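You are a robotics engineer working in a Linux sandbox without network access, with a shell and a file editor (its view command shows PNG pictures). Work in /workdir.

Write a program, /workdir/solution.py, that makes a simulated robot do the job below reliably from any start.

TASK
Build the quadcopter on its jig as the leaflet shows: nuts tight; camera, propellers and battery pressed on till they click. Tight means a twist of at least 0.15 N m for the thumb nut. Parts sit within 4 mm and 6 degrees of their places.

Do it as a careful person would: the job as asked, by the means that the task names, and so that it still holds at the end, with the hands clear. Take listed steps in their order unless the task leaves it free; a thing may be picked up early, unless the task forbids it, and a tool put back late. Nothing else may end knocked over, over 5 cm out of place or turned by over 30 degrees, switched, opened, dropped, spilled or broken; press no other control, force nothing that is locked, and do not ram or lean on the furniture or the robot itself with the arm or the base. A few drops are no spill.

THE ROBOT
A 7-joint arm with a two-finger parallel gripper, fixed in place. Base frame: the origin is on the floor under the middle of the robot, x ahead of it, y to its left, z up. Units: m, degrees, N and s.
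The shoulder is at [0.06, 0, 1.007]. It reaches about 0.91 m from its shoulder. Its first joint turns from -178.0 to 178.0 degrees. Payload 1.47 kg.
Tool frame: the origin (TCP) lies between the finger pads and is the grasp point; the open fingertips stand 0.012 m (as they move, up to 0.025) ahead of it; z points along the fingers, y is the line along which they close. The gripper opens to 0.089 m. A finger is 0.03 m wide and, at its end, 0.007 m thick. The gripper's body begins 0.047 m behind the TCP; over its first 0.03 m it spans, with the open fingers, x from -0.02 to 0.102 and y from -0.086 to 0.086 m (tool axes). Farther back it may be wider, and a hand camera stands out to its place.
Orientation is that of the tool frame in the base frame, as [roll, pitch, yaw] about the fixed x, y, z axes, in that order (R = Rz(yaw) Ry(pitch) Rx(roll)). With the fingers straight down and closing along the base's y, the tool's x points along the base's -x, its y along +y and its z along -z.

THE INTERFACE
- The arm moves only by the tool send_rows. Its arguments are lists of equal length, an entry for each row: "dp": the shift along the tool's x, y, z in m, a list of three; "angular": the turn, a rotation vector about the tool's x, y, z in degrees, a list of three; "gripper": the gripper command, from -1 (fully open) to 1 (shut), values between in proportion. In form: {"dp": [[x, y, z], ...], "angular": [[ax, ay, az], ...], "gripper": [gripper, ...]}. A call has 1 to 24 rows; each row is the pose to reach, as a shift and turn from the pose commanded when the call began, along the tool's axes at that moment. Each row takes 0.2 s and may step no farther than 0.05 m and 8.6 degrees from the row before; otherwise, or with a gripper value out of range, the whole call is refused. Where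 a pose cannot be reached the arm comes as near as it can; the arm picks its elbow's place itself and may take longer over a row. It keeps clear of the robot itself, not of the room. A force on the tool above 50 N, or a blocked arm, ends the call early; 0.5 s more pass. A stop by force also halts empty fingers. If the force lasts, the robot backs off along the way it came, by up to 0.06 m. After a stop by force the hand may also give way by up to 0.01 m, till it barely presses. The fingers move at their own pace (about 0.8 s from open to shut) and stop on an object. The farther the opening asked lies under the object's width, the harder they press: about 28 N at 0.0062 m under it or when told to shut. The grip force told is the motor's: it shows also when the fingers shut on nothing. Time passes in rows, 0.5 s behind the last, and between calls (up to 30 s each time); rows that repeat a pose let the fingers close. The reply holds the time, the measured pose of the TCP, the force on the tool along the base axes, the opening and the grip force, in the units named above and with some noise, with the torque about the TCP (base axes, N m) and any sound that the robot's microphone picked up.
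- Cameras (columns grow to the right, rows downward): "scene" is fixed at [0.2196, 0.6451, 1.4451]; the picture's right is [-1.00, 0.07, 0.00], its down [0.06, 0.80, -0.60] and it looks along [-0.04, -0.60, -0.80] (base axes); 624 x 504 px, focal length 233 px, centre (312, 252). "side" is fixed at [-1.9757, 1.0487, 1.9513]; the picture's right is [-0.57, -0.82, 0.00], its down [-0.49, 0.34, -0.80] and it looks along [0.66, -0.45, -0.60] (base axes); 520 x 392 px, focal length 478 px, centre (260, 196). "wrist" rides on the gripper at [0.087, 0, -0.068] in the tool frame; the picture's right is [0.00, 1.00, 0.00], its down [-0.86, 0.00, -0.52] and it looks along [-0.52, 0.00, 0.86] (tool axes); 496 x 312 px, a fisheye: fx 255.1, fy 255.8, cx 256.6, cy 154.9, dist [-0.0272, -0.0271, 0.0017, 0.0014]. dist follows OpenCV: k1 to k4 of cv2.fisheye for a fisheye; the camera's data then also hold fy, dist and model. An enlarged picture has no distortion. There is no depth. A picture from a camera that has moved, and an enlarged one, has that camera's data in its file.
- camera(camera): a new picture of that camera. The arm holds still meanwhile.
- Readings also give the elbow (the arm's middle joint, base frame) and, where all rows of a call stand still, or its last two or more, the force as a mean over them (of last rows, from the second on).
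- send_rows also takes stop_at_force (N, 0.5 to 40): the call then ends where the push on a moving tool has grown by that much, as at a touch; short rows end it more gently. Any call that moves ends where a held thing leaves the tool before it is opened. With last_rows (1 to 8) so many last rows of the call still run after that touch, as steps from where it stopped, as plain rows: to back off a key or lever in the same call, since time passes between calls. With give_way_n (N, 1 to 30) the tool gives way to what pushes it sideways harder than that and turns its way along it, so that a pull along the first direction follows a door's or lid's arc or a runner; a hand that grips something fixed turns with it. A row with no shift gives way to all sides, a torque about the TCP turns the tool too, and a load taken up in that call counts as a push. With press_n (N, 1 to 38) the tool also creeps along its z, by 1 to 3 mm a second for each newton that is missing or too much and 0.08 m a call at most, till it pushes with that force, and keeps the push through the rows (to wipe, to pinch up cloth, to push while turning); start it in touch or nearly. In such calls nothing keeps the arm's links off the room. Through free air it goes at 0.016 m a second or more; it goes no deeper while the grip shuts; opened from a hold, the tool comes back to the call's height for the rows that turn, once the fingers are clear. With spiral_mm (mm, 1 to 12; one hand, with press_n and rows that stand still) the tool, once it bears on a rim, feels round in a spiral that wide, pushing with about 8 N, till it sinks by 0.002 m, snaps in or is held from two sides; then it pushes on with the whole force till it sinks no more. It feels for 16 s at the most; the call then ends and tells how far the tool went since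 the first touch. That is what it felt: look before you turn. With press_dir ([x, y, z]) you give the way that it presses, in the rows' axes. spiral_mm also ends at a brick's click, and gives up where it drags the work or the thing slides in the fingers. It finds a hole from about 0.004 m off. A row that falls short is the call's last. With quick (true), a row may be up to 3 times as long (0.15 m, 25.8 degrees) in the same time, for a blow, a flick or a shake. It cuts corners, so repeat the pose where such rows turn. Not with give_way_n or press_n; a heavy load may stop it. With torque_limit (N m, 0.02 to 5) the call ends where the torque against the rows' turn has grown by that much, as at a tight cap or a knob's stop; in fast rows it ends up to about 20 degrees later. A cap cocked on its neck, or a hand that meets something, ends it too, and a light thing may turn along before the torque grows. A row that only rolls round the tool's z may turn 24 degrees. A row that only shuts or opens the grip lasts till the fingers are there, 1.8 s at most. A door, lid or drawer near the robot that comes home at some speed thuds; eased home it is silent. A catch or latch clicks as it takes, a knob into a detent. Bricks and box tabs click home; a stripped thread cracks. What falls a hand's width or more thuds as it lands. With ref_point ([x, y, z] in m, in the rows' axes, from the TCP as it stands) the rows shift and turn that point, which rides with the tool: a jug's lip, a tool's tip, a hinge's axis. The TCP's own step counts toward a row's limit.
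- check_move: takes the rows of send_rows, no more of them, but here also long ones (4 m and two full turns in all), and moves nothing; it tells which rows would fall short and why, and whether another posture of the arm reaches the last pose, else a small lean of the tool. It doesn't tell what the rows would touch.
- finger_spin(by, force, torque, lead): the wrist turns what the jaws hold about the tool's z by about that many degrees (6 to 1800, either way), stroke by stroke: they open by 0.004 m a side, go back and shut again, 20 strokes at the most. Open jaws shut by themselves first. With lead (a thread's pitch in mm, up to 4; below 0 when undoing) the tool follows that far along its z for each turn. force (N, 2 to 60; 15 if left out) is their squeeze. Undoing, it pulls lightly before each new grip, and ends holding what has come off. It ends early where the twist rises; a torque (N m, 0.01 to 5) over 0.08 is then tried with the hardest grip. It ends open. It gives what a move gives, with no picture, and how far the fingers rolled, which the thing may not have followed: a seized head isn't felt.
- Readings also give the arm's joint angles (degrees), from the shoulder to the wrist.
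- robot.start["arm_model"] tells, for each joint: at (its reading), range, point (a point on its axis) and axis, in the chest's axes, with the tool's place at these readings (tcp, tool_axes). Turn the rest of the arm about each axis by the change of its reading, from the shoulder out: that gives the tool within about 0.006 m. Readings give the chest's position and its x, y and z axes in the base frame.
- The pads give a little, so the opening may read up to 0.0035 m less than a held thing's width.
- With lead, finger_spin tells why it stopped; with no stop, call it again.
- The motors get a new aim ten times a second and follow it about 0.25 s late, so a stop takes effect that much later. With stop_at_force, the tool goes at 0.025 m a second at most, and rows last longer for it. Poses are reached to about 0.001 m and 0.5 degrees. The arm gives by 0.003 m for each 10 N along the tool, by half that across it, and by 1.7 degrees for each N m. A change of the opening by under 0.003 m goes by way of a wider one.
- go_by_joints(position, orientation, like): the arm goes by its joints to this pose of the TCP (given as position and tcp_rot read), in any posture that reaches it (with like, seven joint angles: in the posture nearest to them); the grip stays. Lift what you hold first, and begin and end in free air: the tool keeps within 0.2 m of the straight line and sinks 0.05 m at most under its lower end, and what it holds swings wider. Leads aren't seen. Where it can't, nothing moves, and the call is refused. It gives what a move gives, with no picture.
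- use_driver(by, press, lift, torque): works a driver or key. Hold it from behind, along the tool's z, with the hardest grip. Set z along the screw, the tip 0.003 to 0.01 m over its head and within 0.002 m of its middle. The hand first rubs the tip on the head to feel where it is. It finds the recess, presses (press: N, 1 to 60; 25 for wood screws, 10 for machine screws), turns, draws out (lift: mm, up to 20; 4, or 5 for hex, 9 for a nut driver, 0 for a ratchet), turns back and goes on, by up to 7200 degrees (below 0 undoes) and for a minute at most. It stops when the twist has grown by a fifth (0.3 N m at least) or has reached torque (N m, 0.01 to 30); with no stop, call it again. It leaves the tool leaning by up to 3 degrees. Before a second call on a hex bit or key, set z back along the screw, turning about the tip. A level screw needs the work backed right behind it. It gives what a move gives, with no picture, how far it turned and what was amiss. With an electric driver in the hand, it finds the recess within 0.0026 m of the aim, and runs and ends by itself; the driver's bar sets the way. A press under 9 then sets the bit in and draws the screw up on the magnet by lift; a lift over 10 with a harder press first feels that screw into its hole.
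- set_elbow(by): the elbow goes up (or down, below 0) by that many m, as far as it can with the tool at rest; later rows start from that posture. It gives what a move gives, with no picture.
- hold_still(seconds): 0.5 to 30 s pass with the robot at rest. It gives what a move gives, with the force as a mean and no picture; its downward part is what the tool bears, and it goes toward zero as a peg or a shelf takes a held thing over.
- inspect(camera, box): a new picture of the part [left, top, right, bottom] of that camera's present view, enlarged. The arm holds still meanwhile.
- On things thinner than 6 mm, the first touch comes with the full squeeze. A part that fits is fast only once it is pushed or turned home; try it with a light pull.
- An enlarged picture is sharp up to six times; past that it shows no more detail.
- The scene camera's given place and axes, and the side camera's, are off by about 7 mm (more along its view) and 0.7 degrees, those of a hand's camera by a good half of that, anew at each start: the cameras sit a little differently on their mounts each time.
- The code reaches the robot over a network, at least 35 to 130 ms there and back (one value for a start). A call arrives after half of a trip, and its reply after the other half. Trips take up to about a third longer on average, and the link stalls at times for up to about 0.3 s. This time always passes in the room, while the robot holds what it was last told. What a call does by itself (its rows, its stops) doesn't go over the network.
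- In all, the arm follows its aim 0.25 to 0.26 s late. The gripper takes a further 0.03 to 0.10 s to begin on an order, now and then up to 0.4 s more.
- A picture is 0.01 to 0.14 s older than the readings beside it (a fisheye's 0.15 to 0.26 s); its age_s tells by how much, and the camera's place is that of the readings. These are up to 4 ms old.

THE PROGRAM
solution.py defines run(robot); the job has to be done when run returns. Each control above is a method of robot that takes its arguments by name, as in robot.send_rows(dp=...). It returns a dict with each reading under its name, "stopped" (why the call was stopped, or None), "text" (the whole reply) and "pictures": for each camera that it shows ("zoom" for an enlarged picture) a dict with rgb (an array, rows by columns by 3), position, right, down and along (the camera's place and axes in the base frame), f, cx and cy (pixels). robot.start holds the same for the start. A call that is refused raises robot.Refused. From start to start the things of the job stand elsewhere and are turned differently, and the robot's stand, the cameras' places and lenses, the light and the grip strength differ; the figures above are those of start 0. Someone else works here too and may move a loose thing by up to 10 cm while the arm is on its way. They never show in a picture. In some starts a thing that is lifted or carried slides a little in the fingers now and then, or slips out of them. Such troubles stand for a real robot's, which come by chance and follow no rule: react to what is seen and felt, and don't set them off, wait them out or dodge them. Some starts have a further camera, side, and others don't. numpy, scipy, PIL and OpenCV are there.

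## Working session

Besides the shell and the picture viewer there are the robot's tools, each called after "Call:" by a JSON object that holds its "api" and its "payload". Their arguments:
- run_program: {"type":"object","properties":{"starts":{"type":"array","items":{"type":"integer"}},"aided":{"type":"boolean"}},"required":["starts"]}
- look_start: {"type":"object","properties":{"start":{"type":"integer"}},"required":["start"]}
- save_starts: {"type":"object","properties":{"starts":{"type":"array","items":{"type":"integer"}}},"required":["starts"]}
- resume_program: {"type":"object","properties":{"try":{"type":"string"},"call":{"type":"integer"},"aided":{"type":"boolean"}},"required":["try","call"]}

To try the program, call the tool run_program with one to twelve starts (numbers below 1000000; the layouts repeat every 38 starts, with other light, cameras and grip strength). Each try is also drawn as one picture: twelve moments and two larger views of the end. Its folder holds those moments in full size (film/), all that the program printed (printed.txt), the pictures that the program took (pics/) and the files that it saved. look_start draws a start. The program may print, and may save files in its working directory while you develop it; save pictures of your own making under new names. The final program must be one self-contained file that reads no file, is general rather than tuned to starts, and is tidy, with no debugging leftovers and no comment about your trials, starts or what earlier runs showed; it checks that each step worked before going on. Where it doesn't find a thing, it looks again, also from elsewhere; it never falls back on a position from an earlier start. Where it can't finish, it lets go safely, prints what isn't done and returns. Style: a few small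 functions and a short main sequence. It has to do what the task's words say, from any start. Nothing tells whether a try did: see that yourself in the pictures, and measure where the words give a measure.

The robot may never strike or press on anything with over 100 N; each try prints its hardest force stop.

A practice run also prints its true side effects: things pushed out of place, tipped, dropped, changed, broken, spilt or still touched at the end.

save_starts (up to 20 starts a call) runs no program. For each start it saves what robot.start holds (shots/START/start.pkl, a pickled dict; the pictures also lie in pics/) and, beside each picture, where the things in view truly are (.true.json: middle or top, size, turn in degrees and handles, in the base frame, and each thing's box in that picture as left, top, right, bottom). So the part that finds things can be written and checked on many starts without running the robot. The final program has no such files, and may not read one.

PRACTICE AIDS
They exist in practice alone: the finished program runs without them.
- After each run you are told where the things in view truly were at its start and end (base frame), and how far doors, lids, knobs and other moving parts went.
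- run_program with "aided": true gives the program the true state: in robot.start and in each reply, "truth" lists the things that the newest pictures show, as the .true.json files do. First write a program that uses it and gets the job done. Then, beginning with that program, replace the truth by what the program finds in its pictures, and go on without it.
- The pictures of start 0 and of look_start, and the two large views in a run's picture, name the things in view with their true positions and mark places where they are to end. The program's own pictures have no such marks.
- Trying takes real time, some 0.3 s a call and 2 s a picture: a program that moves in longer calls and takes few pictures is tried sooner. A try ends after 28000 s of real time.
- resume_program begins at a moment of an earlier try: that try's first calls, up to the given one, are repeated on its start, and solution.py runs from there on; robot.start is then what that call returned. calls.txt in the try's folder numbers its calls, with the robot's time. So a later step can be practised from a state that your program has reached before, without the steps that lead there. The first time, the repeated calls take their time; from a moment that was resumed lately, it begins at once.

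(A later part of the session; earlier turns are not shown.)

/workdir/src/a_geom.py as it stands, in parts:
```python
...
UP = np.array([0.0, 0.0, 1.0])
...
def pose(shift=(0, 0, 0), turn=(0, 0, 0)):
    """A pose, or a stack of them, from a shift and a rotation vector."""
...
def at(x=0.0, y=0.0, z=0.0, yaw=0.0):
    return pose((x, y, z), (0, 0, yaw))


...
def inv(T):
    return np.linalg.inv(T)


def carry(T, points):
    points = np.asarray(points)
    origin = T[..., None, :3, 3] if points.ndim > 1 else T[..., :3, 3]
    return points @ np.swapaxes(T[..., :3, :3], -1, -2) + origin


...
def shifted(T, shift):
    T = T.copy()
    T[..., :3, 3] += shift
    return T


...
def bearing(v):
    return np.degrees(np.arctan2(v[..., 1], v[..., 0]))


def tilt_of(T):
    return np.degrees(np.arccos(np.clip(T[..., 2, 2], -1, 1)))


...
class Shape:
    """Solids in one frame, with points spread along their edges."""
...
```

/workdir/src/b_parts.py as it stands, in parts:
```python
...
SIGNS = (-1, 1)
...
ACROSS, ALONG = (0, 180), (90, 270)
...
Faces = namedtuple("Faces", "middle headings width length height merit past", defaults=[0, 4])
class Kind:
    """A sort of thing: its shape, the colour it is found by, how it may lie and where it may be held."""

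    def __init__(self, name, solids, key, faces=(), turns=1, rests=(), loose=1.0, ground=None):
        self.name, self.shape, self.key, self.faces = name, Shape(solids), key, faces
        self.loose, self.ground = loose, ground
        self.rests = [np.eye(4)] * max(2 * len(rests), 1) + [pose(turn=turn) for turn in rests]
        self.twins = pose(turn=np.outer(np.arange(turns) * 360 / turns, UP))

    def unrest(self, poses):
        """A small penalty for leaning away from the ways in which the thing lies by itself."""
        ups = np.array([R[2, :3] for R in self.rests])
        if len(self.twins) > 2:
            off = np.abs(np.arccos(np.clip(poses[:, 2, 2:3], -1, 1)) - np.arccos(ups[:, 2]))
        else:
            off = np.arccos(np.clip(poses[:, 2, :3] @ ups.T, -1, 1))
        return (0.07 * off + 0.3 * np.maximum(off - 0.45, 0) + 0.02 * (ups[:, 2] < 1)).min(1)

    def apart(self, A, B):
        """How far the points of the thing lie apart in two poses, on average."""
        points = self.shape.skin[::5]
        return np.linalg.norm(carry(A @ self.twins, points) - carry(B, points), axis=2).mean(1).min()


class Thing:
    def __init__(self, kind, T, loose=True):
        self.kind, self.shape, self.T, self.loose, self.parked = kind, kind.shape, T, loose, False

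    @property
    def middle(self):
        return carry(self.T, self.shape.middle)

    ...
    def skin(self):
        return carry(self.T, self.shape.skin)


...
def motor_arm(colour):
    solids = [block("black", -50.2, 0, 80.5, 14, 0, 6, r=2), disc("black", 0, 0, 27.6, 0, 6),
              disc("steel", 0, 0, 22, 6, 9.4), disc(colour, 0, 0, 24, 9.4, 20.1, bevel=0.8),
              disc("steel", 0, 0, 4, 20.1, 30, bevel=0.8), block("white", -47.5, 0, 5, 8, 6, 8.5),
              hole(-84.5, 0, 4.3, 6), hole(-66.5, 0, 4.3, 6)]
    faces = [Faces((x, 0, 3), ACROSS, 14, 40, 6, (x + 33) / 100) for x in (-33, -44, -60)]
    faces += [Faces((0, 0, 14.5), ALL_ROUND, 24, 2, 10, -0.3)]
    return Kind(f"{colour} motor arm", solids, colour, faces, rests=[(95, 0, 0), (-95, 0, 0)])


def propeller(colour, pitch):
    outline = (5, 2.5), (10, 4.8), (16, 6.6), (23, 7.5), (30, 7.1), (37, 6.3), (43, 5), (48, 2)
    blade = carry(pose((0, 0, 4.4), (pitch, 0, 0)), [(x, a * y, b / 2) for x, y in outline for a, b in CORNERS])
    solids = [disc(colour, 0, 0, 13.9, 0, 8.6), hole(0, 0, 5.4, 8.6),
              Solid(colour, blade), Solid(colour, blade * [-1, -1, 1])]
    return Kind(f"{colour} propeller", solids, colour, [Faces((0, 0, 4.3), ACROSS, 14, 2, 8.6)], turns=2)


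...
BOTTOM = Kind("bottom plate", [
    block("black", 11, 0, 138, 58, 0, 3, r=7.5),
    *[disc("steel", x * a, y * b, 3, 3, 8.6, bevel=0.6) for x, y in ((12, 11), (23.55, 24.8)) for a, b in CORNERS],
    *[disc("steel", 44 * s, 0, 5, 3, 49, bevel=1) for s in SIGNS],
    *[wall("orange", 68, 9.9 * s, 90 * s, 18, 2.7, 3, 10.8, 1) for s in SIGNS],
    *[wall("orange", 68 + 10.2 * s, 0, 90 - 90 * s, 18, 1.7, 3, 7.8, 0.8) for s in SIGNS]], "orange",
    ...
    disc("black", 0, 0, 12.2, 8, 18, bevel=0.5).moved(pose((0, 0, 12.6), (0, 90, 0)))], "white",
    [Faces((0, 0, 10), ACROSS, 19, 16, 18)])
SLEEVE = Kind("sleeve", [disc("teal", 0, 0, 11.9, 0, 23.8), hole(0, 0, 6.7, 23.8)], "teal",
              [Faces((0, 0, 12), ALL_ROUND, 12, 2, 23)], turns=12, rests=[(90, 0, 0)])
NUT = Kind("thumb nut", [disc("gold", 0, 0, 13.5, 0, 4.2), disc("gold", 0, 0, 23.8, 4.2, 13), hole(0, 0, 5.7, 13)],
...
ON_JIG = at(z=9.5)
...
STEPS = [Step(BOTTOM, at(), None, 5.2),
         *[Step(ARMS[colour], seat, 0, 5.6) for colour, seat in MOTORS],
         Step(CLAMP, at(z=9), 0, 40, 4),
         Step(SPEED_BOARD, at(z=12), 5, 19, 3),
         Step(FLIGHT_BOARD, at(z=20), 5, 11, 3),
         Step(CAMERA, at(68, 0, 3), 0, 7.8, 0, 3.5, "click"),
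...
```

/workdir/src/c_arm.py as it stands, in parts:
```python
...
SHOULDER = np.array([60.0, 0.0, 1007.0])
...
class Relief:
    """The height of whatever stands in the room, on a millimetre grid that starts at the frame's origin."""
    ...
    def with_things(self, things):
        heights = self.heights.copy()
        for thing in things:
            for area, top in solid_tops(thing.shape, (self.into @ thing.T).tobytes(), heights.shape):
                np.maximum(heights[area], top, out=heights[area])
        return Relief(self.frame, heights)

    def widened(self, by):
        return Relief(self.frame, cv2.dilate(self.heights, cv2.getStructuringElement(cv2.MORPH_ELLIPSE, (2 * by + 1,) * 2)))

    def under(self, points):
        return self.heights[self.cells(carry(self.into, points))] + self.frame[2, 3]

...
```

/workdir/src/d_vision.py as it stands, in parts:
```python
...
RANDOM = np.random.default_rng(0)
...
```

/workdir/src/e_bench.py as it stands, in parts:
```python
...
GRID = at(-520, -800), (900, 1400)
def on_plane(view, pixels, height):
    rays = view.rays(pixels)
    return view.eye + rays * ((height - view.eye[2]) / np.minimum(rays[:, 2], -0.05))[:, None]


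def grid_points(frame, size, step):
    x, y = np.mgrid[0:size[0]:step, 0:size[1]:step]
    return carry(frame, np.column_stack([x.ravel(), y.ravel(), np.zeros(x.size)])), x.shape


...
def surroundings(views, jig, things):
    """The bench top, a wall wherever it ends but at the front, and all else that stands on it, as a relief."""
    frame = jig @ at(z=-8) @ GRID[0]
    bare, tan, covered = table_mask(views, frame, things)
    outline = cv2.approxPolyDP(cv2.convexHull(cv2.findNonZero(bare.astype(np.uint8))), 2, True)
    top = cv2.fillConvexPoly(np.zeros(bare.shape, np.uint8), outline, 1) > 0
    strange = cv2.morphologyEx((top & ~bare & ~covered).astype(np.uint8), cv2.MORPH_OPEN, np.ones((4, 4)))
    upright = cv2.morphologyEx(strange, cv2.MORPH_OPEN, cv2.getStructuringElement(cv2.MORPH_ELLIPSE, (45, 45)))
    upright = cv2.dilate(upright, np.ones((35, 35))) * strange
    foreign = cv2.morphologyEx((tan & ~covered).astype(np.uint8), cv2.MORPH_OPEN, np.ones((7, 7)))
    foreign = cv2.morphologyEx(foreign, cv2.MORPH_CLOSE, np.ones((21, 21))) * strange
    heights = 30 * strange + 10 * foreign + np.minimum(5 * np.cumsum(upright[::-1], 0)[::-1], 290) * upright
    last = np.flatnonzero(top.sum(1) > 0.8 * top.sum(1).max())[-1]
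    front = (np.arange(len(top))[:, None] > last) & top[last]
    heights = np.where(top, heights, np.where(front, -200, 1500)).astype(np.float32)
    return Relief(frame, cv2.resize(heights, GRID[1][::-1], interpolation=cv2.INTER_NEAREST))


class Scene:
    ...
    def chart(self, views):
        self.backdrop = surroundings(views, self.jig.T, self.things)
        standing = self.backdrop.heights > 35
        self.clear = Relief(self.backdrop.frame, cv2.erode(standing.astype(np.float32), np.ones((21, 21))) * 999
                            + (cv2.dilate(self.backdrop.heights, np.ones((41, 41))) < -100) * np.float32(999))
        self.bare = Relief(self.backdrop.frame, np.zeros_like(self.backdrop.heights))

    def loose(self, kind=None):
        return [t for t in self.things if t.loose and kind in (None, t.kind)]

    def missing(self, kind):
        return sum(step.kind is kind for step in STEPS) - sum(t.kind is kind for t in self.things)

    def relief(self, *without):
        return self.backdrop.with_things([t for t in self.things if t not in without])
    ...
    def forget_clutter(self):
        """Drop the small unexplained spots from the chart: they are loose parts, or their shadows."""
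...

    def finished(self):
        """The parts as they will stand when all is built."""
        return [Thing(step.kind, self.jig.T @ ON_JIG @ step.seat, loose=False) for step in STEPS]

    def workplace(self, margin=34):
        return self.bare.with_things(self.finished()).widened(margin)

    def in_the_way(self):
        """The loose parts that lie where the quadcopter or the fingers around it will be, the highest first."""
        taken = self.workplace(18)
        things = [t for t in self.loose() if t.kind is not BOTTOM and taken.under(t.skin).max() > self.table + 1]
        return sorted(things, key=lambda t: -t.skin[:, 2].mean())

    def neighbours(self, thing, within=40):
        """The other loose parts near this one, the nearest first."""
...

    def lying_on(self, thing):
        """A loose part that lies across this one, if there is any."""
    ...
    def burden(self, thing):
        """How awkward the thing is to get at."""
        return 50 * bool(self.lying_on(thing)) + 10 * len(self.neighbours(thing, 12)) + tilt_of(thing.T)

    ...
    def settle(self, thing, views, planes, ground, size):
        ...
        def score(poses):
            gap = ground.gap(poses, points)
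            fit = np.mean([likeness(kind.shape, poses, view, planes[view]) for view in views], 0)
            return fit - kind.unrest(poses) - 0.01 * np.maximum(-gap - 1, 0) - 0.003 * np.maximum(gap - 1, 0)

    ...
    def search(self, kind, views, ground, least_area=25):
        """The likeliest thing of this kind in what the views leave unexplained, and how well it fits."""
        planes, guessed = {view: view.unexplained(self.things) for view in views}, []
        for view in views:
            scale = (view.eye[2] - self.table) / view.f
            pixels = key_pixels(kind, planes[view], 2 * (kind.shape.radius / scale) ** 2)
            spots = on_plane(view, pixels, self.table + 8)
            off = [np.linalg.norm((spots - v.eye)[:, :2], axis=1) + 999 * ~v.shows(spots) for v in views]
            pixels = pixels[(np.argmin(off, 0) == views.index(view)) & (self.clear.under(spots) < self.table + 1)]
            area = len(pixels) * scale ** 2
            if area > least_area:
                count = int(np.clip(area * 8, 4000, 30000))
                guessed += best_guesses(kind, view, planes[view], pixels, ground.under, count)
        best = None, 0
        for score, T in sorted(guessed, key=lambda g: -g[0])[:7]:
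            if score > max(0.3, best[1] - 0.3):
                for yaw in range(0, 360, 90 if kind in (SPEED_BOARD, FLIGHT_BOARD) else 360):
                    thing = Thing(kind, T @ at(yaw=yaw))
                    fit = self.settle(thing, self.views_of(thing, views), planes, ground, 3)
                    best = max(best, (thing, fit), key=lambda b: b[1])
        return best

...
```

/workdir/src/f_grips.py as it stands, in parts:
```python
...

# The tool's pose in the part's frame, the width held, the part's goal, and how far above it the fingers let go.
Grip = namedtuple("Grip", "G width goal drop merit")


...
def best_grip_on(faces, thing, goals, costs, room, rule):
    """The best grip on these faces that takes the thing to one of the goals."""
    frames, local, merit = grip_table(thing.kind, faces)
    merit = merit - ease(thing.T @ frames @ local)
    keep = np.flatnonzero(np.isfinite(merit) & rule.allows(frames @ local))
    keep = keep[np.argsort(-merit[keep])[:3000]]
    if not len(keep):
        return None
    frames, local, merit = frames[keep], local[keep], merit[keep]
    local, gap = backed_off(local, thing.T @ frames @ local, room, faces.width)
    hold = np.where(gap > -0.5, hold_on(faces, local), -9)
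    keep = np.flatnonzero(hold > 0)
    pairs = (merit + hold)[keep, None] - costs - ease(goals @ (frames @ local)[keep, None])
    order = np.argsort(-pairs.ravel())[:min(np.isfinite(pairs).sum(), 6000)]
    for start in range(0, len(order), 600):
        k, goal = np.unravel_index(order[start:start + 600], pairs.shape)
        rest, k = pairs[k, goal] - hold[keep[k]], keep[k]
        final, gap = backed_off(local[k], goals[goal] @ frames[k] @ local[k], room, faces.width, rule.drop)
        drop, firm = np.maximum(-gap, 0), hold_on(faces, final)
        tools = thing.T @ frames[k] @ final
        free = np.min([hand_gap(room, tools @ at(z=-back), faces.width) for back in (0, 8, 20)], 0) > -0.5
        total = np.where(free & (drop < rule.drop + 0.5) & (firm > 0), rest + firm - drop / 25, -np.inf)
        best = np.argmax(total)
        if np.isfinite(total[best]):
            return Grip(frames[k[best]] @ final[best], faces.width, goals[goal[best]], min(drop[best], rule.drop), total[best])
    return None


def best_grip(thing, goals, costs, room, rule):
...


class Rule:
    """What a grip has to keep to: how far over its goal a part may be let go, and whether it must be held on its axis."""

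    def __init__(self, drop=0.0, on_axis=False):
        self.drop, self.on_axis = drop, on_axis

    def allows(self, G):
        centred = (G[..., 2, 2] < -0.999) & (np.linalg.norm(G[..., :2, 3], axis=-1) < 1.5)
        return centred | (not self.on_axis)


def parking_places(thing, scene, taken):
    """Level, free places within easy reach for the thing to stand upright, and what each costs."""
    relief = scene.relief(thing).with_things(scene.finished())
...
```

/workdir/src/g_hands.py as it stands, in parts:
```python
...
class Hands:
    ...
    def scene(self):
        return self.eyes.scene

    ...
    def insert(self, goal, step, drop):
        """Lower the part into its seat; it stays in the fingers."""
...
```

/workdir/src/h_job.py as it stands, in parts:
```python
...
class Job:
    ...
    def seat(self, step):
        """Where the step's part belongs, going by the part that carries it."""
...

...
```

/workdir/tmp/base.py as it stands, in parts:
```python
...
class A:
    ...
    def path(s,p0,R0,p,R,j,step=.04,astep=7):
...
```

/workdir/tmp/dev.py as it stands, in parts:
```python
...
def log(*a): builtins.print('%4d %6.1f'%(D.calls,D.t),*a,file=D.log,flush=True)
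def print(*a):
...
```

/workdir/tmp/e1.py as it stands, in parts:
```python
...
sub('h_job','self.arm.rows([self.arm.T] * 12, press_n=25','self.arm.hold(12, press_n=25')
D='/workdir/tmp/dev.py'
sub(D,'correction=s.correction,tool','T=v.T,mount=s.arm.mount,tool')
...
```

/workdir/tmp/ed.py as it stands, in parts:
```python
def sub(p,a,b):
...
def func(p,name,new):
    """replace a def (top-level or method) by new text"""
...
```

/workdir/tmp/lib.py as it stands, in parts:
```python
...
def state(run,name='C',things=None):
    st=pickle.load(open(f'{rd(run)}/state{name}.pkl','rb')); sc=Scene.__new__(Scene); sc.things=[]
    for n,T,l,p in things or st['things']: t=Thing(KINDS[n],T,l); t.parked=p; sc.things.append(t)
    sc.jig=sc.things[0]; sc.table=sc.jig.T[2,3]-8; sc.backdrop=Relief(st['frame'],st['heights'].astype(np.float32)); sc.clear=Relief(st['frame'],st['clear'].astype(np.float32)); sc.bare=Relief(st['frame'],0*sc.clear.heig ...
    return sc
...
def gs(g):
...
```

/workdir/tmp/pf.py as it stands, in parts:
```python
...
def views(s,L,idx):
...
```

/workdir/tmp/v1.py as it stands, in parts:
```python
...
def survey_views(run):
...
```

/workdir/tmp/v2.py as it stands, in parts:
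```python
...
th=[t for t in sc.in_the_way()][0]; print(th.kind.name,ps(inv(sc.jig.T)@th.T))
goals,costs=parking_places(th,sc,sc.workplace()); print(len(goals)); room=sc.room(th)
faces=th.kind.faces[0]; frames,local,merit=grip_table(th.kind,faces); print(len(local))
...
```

View /workdir/tmp/a.png

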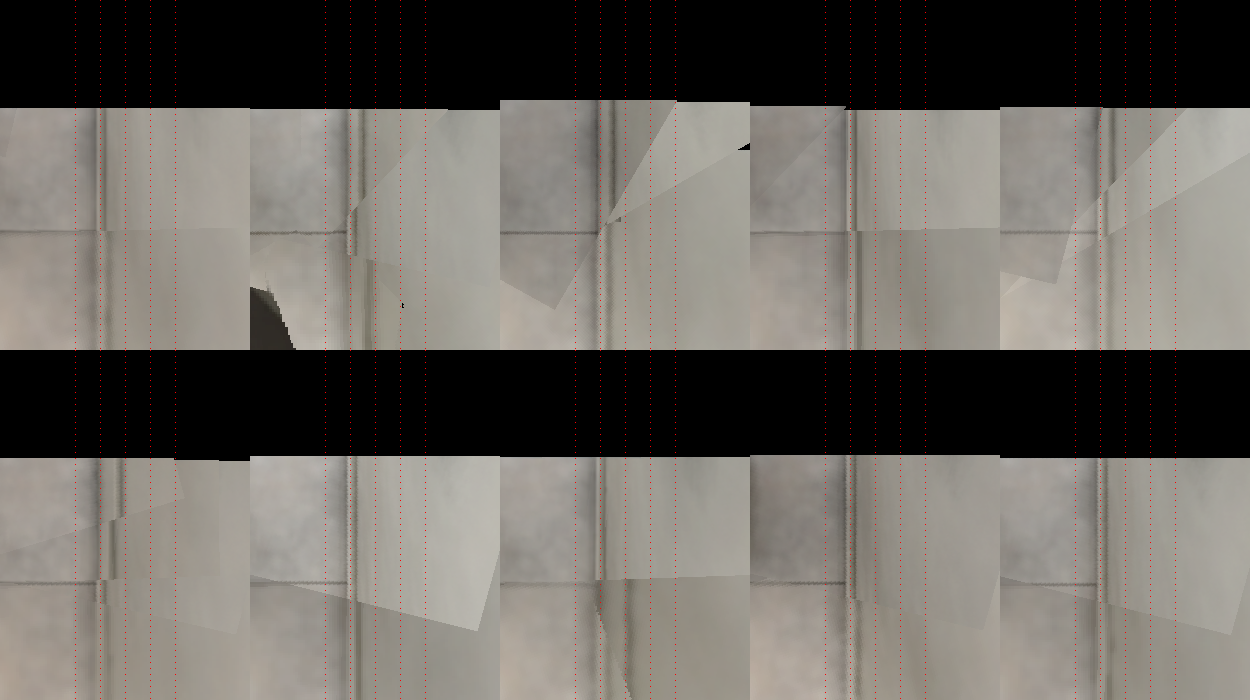

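```bash
cd /workdir
cat > tmp/e3.py <<'E'
import sys; sys.path.insert(0,'/workdir/tmp')
from ed import *
# ---- parts
sub('b_parts','''    def __init__(self, name, solids, key, faces=(), turns=1, rests=(), loose=1.0, ground=None):
        self.name, self.shape, self.key, self.faces = name, Shape(solids), key, faces
        self.loose, self.ground = loose, ground
''','''    def __init__(self, name, solids, key, faces=(), turns=1, rests=(), loose=1.0, ground=None, rights=20):
        self.name, self.shape, self.key, self.faces = name, Shape(solids), key, faces
        self.loose, self.ground, self.rights = loose, ground, rights
''')
sub('b_parts','''    """A sort of thing: its shape, the colour it is found by, how it may lie and where it may be held."""''','''    """A sort of thing: its shape, the colour it is found by, where it may be held, how many turns leave it the same,
    how else it may lie, how unsteadily, the colour of its base, and from what lean it rights itself."""''')
sub('b_parts','''        self.kind, self.shape, self.T, self.loose, self.parked = kind, kind.shape, T, loose, False
''','''        self.kind, self.shape, self.T, self.loose = kind, kind.shape, T, loose
        self.parked, self.tries = False, 0
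''')
sub('b_parts','rests=[(95, 0, 0), (-95, 0, 0)])','rests=[(95, 0, 0), (-95, 0, 0)], rights=34)')
sub('b_parts','''    return Kind(f"{colour} propeller", solids, colour, [Faces((0, 0, 4.3), ACROSS, 14, 2, 8.6)], turns=2)''','''    faces = [Faces((0, 0, 4.3), ACROSS, 14, 2, 8.6), *[Faces((24 * s, 0, 2.4), ACROSS, 14, 2, 2, -1.2) for s in SIGNS]]
    return Kind(f"{colour} propeller", solids, colour, faces, turns=2)''')
sub('b_parts','''    [Faces((0, 0, 10), ACROSS, 19, 16, 18)])''','''    [Faces((0, 0, 10), ACROSS, 19, 16, 18), Faces((4.5, 0, 12.6), ALONG, 27, 8, 9, -0.6)])''')
sub('b_parts','turns=12, rests=[(90, 0, 0)])','turns=12, rests=[(90, 0, 0)], rights=8)')
# ---- bench
sub('e_bench','''    heights = np.where(top, heights, np.where(front, -200, 1500)).astype(np.float32)
''','''    skirting = cv2.dilate(top.astype(np.uint8), np.ones((15, 15))) > 0
    heights = np.where(top, heights, np.where(front | skirting, -200, 1500)).astype(np.float32)
''')
sub('e_bench','"""The bench top, a wall wherever it ends but at the front, and','"""The bench top, a wall just past its edges but for the front one, and')
sub('e_bench','''            pixels = pixels[(np.argmin(off, 0) == views.index(view)) & (self.clear.under(spots) < self.table + 1)]
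''','''            screened = np.max([self.clear.under(on_plane(view, pixels, self.table + z)) for z in (8, 60, 120)], 0)
            pixels = pixels[(np.argmin(off, 0) == views.index(view)) & (screened < self.table + 1)]
''')
sub('e_bench','0.01 * np.maximum(-gap - 1, 0)','0.01 * np.clip(-gap - 1, 0, 12)')
sub('e_bench','''        return 50 * bool(self.lying_on(thing)) + 10 * len(self.neighbours(thing, 12)) + tilt_of(thing.T)''','''        return (50 * bool(self.lying_on(thing)) + 10 * len(self.neighbours(thing, 12)) + tilt_of(thing.T)
                + 60 * thing.tries - 300 * (thing in self.in_the_way()))''')
sub('e_bench','''        things = [t for t in self.loose() if t.kind is not BOTTOM and taken.under(t.skin).max() > self.table + 1]''','''        things = [t for t in self.loose() if taken.under(t.skin).max() > self.table + 1]''')
sub('e_bench','''        self.bare = Relief(self.backdrop.frame, np.zeros_like(self.backdrop.heights))
''','''        self.bare = Relief(self.backdrop.frame, np.zeros_like(self.backdrop.heights))
        self.reserve()

    def reserve(self):
        """Chart where the quadcopter will stand, with room for the fingers, and where no part is to be parked."""
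        self.finished = [Thing(step.kind, self.jig.T @ ON_JIG @ step.seat, loose=False) for step in STEPS]
        self.workplace = self.bare.with_things(self.finished).widened(18)
        self.no_parking = self.workplace.widened(16)
''')
func('e_bench','finished','')
func('e_bench','workplace','')
sub('e_bench','''        taken = self.workplace(18)
        things = [t for t in self.loose() if taken.under''','''        things = [t for t in self.loose() if self.workplace.under''')
s=open('/workdir/src/e_bench.py').read()
import re
open('/workdir/src/e_bench.py','w').write(re.sub(r'\n\n\n+    def ','\n\n    def ',s))
# ---- grips
sub('f_grips','''# The tool's pose in the part's frame, the width held, the part's goal, and how far above it the fingers let go.
Grip = namedtuple("Grip", "G width goal drop merit")
''','''# The tool's pose in the part's frame, the faces held and their width, the part's goal, and how far above it the fingers let go.
Grip = namedtuple("Grip", "G faces width goal drop merit")
''')
sub('f_grips','''            return Grip(frames[k[best]] @ final[best], faces.width, goals[goal[best]], min(drop[best], rule.drop), total[best])''','''            frame = frames[k[best]]
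            return Grip(frame @ final[best], frame, faces.width, goals[goal[best]], min(drop[best], rule.drop), total[best])''')
func('f_grips','Rule','''
class Rule:
    """What a grip has to keep to: how far over its goal a part may be let go, and how it will be made fast."""

    def __init__(self, drop=0.0, fix=None):
        self.drop, self.fix = drop, fix

    def allows(self, G):
        off_axis = np.linalg.norm(carry(G, (0, 0, 20))[..., :2], axis=-1)
        if self.fix == "screw":
            return (G[..., 2, 2] < -0.999) & (off_axis < 1.5)
        return (G[..., 2, 2] < -0.92) & (off_axis < 7) | (self.fix is None)
''')
func('f_grips','parking_places','''
def parking_places(thing, scene, count=24):
    """Level, free places within easy reach for the thing to stand upright, and what each costs."""
    relief = scene.relief(thing).with_things(scene.finished)
    high, low = relief.widened(13), Relief(relief.frame, cv2.erode(relief.heights, np.ones((11, 11))))
    spots, _ = grid_points(relief.frame, GRID[1], 12)
    reach = np.linalg.norm((spots - SHOULDER)[:, :2], axis=1)
    spots = spots[(reach > 300) & (reach < 640) & (np.abs(carry(inv(scene.jig.T), spots)[:, 1]) < 380)
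                  & (high.under(spots) < scene.table + 7) & (low.under(spots) > scene.table - 1)
                  & (scene.no_parking.under(spots) < scene.table + 20)
                  & (scene.clear.widened(25).under(spots) < scene.table + 1)]
    spots[:, 2] = relief.under(spots)
    turns = pose(turn=np.outer(np.arange(0, 360, 30), UP)) @ at(*-thing.shape.middle[:2])
    poses = (pose(spots)[:, None] @ turns).reshape(-1, 4, 4)
    points = carry(poses, thing.shape.skin[::max(len(thing.shape.skin) // 60, 1)] * [1, 1, 0])
    level = ((high.under(points).max(1) - low.under(points).min(1) < 1)
             & (scene.no_parking.under(points).max(1) < scene.table + 20))
    poses, points = poses[level], points[level]
    middles = points.mean(1)
    costs = (np.linalg.norm(middles - thing.middle, axis=1) / 1000 + RANDOM.random(len(poses)) * 0.1
             + 0.3 * (relief.widened(24).under(points).max(1) > middles[:, 2] + 7)
             + np.abs(np.linalg.norm((middles - SHOULDER)[:, :2], axis=1) - 470) / 1000)
    best = np.argsort(costs)[:count]
    return poses[best], costs[best]


def or_leaning(kind, goals, costs):
    """These parking places, and the same with the part let go at a lean from which it rights itself."""
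    leans = pose(turn=[(0, 0, 0), *[(s * kind.rights * share, 0, 0) for s in SIGNS for share in (0.6, 1)],
                       *[(0, s * min(kind.rights, 15), 0) for s in SIGNS]])
    leans = shifted(leans, np.outer(-carry(leans, kind.shape.corners)[..., 2].min(1), UP))
    return (goals[:, None] @ leans).reshape(-1, 4, 4), (costs[:, None] + tilt_of(leans) / 35).ravel()


def parking_grip(thing, scene, *without):
    """The best grip that takes the thing to a parking place, were these other things not there."""
    places, room = parking_places(thing, scene), scene.room(thing, *without)
    return (best_grip(thing, *places, room, Rule(drop=1))
            or best_grip(thing, *or_leaning(thing.kind, *places), room, Rule(drop=1)))
''')
D='/workdir/tmp/dev.py'
sub(D,"sc.bare=Relief(st['frame'],0*sc.clear.heights)","sc.bare=Relief(st['frame'],0*sc.clear.heights); sc.reserve()")
sub('/workdir/tmp/lib.py',"sc.st=st","sc.st=st; sc.reserve()")
E
python tmp/e3.py
cat > tmp/sim.py <<'E'
from v1 import *
def load(run):
    sc=state(run); w,vs=survey_views(run); sc.chart(w+vs); sc.forget_clutter(); return sc
def upright(th,g):
    T=at(*g.goal[:3,3],bearing(g.goal[:3,0])); T[2,3]+=carry(g.goal,th.shape.corners)[:,2].min()-T[2,3]; th.T=T; th.parked=True
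def park(sc,th,depth=0):
    up=sc.lying_on(th)
    if up and depth<3: return park(sc,up,depth+1)
    t=time.time(); g=parking_grip(th,sc)
    if not g or g.merit<0.2 or V: print('   park',th.kind.name,carry(inv(sc.jig.T),th.middle).round(),'t%.0f'%tilt_of(th.T),gs(g),'lean %.0f'%tilt_of(g.goal) if g else '','%.1fs'%(time.time()-t))
    if g: upright(th,g); return True
    for o in sc.neighbours(th):
        if depth<3 and parking_grip(th,sc,o): return park(sc,o,depth+1)
    print('   STUCK',th.kind.name); return False
V=0
if __name__=='__main__':
  for run in sys.argv[1:]:
    sc=load(run); print(run); parks=0
    for step in STEPS:
        for _ in range(8):
            w=[t for t in sc.in_the_way() if t.kind is not step.kind and not t.tries]
            if not w: break
            parks+=1
            if not park(sc,w[0]): w[0].tries=1
        for _ in range(5):
            th=min(sc.loose(step.kind),key=sc.burden,default=None)
            if not th: print('   none',step.kind.name); break
            goals=sc.jig.T@ON_JIG@step.seat@step.kind.twins
            g=best_grip(th,goals,np.zeros(len(goals)),sc.room(th),Rule(step.drop,step.fix))
            if g and not sc.lying_on(th) and (g.merit>0.2 or th.parked):
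                if g.merit<.5 or V: print('  ',th.kind.name,gs(g))
                break
            parks+=1
            if not park(sc,th): break
        else: print('   NEVER',step.kind.name)
        if th: th.T=goals[0]; th.loose=False
    print('  parks',parks)
E
cd tmp; (python sim.py 014_start{0,1,2,3,4} > s1.txt 2>&1 &  python sim.py 014_start{5,6,7,8,9} > s2.txt 2>&1; wait); cat s1.txt s2.txt | cut -c1-150
```

```text
014_start0
   park camera [-187.  270.    3.] t6 w27 m-0.57 drop1.0 pitch-28 roll0 tip[ 4.5 -3.2  6.5] lean 0 0.4s
  parks 5
014_start1
   park clamp plate [-114.   34.    8.] t13 w34 m0.03 drop0.0 pitch-12 roll0 tip[  0.  -13.9   5.7] lean 0 0.7s
   park yellow motor arm [ 113. -140.    3.] t98 w24 m-2.69 drop0.0 pitch90 roll0 tip[ 0.5 -2.  24.5] lean 34 0.4s
   park yellow propeller [-41. -83.   4.] t1 None  0.5s
   park yellow propeller [-41. -83.   4.] t1 w14 m-0.90 drop0.0 pitch0 roll0 tip[-24.    0.    0.2] lean 0 0.5s
   battery w30 m0.25 drop0.0 pitch12 roll15 tip[-0.4  0.6 14. ]
  parks 7
014_start2
   park red propeller [-180. -349.   -3.] t0 w14 m-0.52 drop0.6 pitch12 roll7 tip[ 0.1 -0.1  4.8] lean 0 0.4s
  parks 5
014_start3
   yellow motor arm w24 m0.42 drop0.0 pitch-20 roll0 tip[-0.5 -2.   8.9]
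   park yellow propeller [-121. -355.   -0.] t34 w14 m-1.35 drop0.0 pitch-12 roll-25 tip[ 0.6 -1.2  1.7] lean 15 0.6s
  parks 3
014_start4
   park yellow propeller [40. 72.  5.] t0 w14 m-0.68 drop0.5 pitch0 roll0 tip[24.   0.  -0.4] lean 0 0.5s
   park camera [-60. 426.   3.] t1 w27 m-0.67 drop0.2 pitch28 roll0 tip[4.5 2.9 7.5] lean 0 0.4s
   park battery [179. 400.  16.] t30 w30 m-0.85 drop0.0 pitch55 roll0 tip[18.1  0.  24.7] lean 0 0.3s
  parks 3
014_start5
   red propeller w14 m0.49 drop0.0 pitch-12 roll0 tip[-0.   0.   4.5]
  parks 5
014_start6
   park sleeve [  6. 118.  -3.] t96 None  0.6s
   STUCK sleeve
   park thumb nut [-353.  269.    1.] t34 None  0.4s
   STUCK thumb nut
   red propeller w14 m0.41 drop0.0 pitch12 roll0 tip[-0.3  0.   3. ]
  parks 7
014_start7
   park yellow propeller [112. -41.   0.] t29 None  0.5s
   STUCK yellow propeller
   park thumb nut [-260.  240.   -3.] t9 w24 m-0.78 drop0.0 pitch-28 roll0 tip[-5.   8.7 11.1] lean 0 0.5s
   park yellow propeller [112. -41.   0.] t29 None  0.5s
   STUCK yellow propeller
   park yellow propeller [-203. -349.   -3.] t1 w14 m-0.49 drop0.3 pitch20 roll0 tip[0.4 0.  5.3] lean 0 0.4s
  parks 7
014_start8
   park battery [182. 383.   7.] t21 w54 m-0.11 drop0.0 pitch36 roll-6 tip[ 0.2 -0.8 13.1] lean 0 0.4s
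  parks 4
014_start9
   park clamp plate [108. 423.   7.] t10 w34 m-1.13 drop0.0 pitch36 roll0 tip[-0.  13.9 10.1] lean 0 0.4s
   park camera [-175.  237.    3.] t3 w19 m0.10 drop0.8 pitch0 roll15 tip[0.  1.5 4.2] lean 0 0.5s
   park yellow propeller [-156. -406.   -3.] t2 w14 m-0.29 drop0.2 pitch20 roll0 tip[-5.   0.   5.1] lean 0 0.4s
  parks 6
```

```bash
cd /workdir && ls -la . src tmp && wc -l src/*.py && cat build.py
```

```text
.:
total 128
drwxr-xr-x  8 agent agent  4096 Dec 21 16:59 .
drwxr-xr-x 22 root  root   4096 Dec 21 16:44 ..
-rw-r--r--  1 agent agent   730 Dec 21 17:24 build.py
drwxr-xr-x  2 agent agent  4096 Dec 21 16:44 pics
drwxr-xr-x 43 agent agent  4096 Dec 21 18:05 runs
drwxr-xr-x 22 agent agent  4096 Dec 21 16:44 shots
-rw-r--r--  1 agent agent 88847 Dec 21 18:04 solution.py
drwxr-xr-x  2 agent agent  4096 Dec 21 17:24 src
drwxr-xr-x  3 agent agent  4096 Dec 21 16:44 start0
drwxr-xr-x  2 agent agent  4096 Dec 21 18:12 tmp

src:
total 108
drwxr-xr-x 2 agent agent  4096 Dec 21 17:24 .
drwxr-xr-x 8 agent agent  4096 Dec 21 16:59 ..
-rw-r--r-- 1 agent agent  8544 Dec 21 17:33 a_geom.py
-rw-r--r-- 1 agent agent  9789 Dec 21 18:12 b_parts.py
-rw-r--r-- 1 agent agent 13042 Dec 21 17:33 c_arm.py
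-rw-r--r-- 1 agent agent 14060 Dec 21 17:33 d_vision.py
-rw-r--r-- 1 agent agent 14218 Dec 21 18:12 e_bench.py
-rw-r--r-- 1 agent agent  8679 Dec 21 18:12 f_grips.py
-rw-r--r-- 1 agent agent 11708 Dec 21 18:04 g_hands.py
-rw-r--r-- 1 agent agent  3723 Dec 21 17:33 h_job.py

tmp:
total 30744
drwxr-xr-x 2 agent agent    4096 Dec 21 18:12 .
drwxr-xr-x 8 agent agent    4096 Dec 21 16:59 ..
-rw-r--r-- 1 agent agent  556362 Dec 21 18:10 a.png
-rw-r--r-- 1 agent agent 2951132 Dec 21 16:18 b.png
-rw-r--r-- 1 agent agent    3412 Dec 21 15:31 base.py
-rw-r--r-- 1 agent agent    4182 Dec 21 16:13 cal.pkl
-rw-r--r-- 1 agent agent    1452 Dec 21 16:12 cal_old.pkl
-rw-r--r-- 1 agent agent    3809 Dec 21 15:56 collect.py
-rw-r--r-- 1 agent agent    6625 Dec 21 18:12 dev.py
-rw-r--r-- 1 agent agent    6768 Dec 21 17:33 e1.py
-rw-r--r-- 1 agent agent    4843 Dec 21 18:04 e2.py
-rw-r--r-- 1 agent agent    8268 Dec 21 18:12 e3.py
-rw-r--r-- 1 agent agent     641 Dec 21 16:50 ed.py
-rw-r--r-- 1 agent agent     782 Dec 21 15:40 far.py
-rw-r--r-- 1 agent agent     800 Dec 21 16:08 h.py
-rw-r--r-- 1 agent agent 1391852 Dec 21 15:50 j2.png
-rw-r--r-- 1 agent agent 1335993 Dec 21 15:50 j3.png
-rw-r--r-- 1 agent agent 1363328 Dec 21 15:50 j5.png
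-rw-r--r-- 1 agent agent    1057 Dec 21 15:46 jig0.pkl
-rw-r--r-- 1 agent agent    1067 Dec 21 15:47 jig0b.pkl
-rw-r--r-- 1 agent agent 4549127 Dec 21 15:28 leaf.png
-rwxr-xr-x 1 agent agent      92 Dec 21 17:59 lg
-rw-r--r-- 1 agent agent    2637 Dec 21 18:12 lib.py
-rw-r--r-- 1 agent agent 3932459 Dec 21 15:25 m0.png
-rw-r--r-- 1 agent agent 3761380 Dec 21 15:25 m1.png
-rw-r--r-- 1 agent agent    1842 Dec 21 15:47 m1.py
-rw-r--r-- 1 agent agent 3640687 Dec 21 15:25 m2.png
-rw-r--r-- 1 agent agent    3818 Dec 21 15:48 m2.py
-rw-r--r-- 1 agent agent 3761598 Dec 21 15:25 m3.png
-rw-r--r-- 1 agent agent    1981 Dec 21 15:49 m3.py
-rw-r--r-- 1 agent agent 3933077 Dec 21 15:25 m4.png
-rw-r--r-- 1 agent agent    1476 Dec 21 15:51 m4.py
-rw-r--r-- 1 agent agent    4657 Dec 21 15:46 meas.py
-rw-r--r-- 1 agent agent     882 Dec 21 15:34 mk.py
-rw-r--r-- 1 agent agent     720 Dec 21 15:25 mont.py
-rw-r--r-- 1 agent agent    1129 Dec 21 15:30 ortho.py
-rw-r--r-- 1 agent agent    5106 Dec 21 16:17 pf.py
-rw-r--r-- 1 agent agent    3165 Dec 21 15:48 plates.pkl
-rw-r--r-- 1 agent agent    3000 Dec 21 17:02 ps.txt
-rw-r--r-- 1 agent agent    1274 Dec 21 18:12 s1.txt
-rw-r--r-- 1 agent agent    1183 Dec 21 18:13 s2.txt
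-rw-r--r-- 1 agent agent    3974 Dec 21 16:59 scene0.pkl
-rw-r--r-- 1 agent agent    3974 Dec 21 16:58 scene1.pkl
-rw-r--r-- 1 agent agent     321 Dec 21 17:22 sh.py
-rw-r--r-- 1 agent agent    1768 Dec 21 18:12 sim.py
-rw-r--r-- 1 agent agent     659 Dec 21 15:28 st.py
-rw-r--r-- 1 agent agent     613 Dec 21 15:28 stitch.py
-rw-r--r-- 1 agent agent     269 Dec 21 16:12 t1.py
-rw-r--r-- 1 agent agent    1029 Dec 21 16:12 t2.py
-rw-r--r-- 1 agent agent     702 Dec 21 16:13 t3.py
-rw-r--r-- 1 agent agent     445 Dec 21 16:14 t4.py
-rw-r--r-- 1 agent agent     987 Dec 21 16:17 t5.py
-rw-r--r-- 1 agent agent     646 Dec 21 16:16 t6.py
-rw-r--r-- 1 agent agent     861 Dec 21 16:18 t7.py
-rw-r--r-- 1 agent agent    2020 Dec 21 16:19 t8.py
-rw-r--r-- 1 agent agent    2170 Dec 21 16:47 t9.py
-rw-r--r-- 1 agent agent     465 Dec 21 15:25 tr.py
-rw-r--r-- 1 agent agent     285 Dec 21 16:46 u1.py
-rw-r--r-- 1 agent agent     558 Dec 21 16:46 u2.py
-rw-r--r-- 1 agent agent    1067 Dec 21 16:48 u3.py
-rw-r--r-- 1 agent agent     585 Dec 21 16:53 u4.py
-rw-r--r-- 1 agent agent     557 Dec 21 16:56 u5.py
-rw-r--r-- 1 agent agent    2046 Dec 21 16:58 u6.py
-rw-r--r-- 1 agent agent    2235 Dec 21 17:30 u7.py
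-rw-r--r-- 1 agent agent    1145 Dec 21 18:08 v1.py
-rw-r--r-- 1 agent agent     733 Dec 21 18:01 v2.py
-rw-r--r-- 1 agent agent     569 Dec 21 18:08 v3.py
-rw-r--r-- 1 agent agent     774 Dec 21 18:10 v4.py
-rw-r--r-- 1 agent agent     238 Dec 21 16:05 w.py
-rw-r--r-- 1 agent agent    1581 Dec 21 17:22 x1.py
-rw-r--r-- 1 agent agent    1085 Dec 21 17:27 x2.py
-rw-r--r-- 1 agent agent     161 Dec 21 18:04 x3.py
  207 src/a_geom.py
  161 src/b_parts.py
  263 src/c_arm.py
  256 src/d_vision.py
  259 src/e_bench.py
  153 src/f_grips.py
  239 src/g_hands.py
   93 src/h_job.py
 1631 total
"""build.py [final | dev [STATE.pkl] [extra.py]]"""
import sys,glob,base64,zlib
src=''.join(open(f).read() for f in sorted(glob.glob('/workdir/src/*.py')))
if sys.argv[1:2]!=['final']:
    state=[a for a in sys.argv[1:] if a.endswith('.pkl')]
    src+='\nSTATE=%r\n'%(base64.b64encode(zlib.compress(open(state[0],'rb').read())) if state else None)+open('/workdir/tmp/dev.py').read()
    for a in sys.argv[1:]:
        if a.endswith('.py'): src+='\n'+open(a).read()
if sys.argv[1:2]!=['final']: src="import os\nos.environ['OPENBLAS_NUM_THREADS']=os.environ['OMP_NUM_THREADS']='1'\n"+src+'\ncv2.setNumThreads(1)\n'
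compile(src,'solution.py','exec'); open('/workdir/solution.py','w').write(src); print(len(src.splitlines()),'lines')
```

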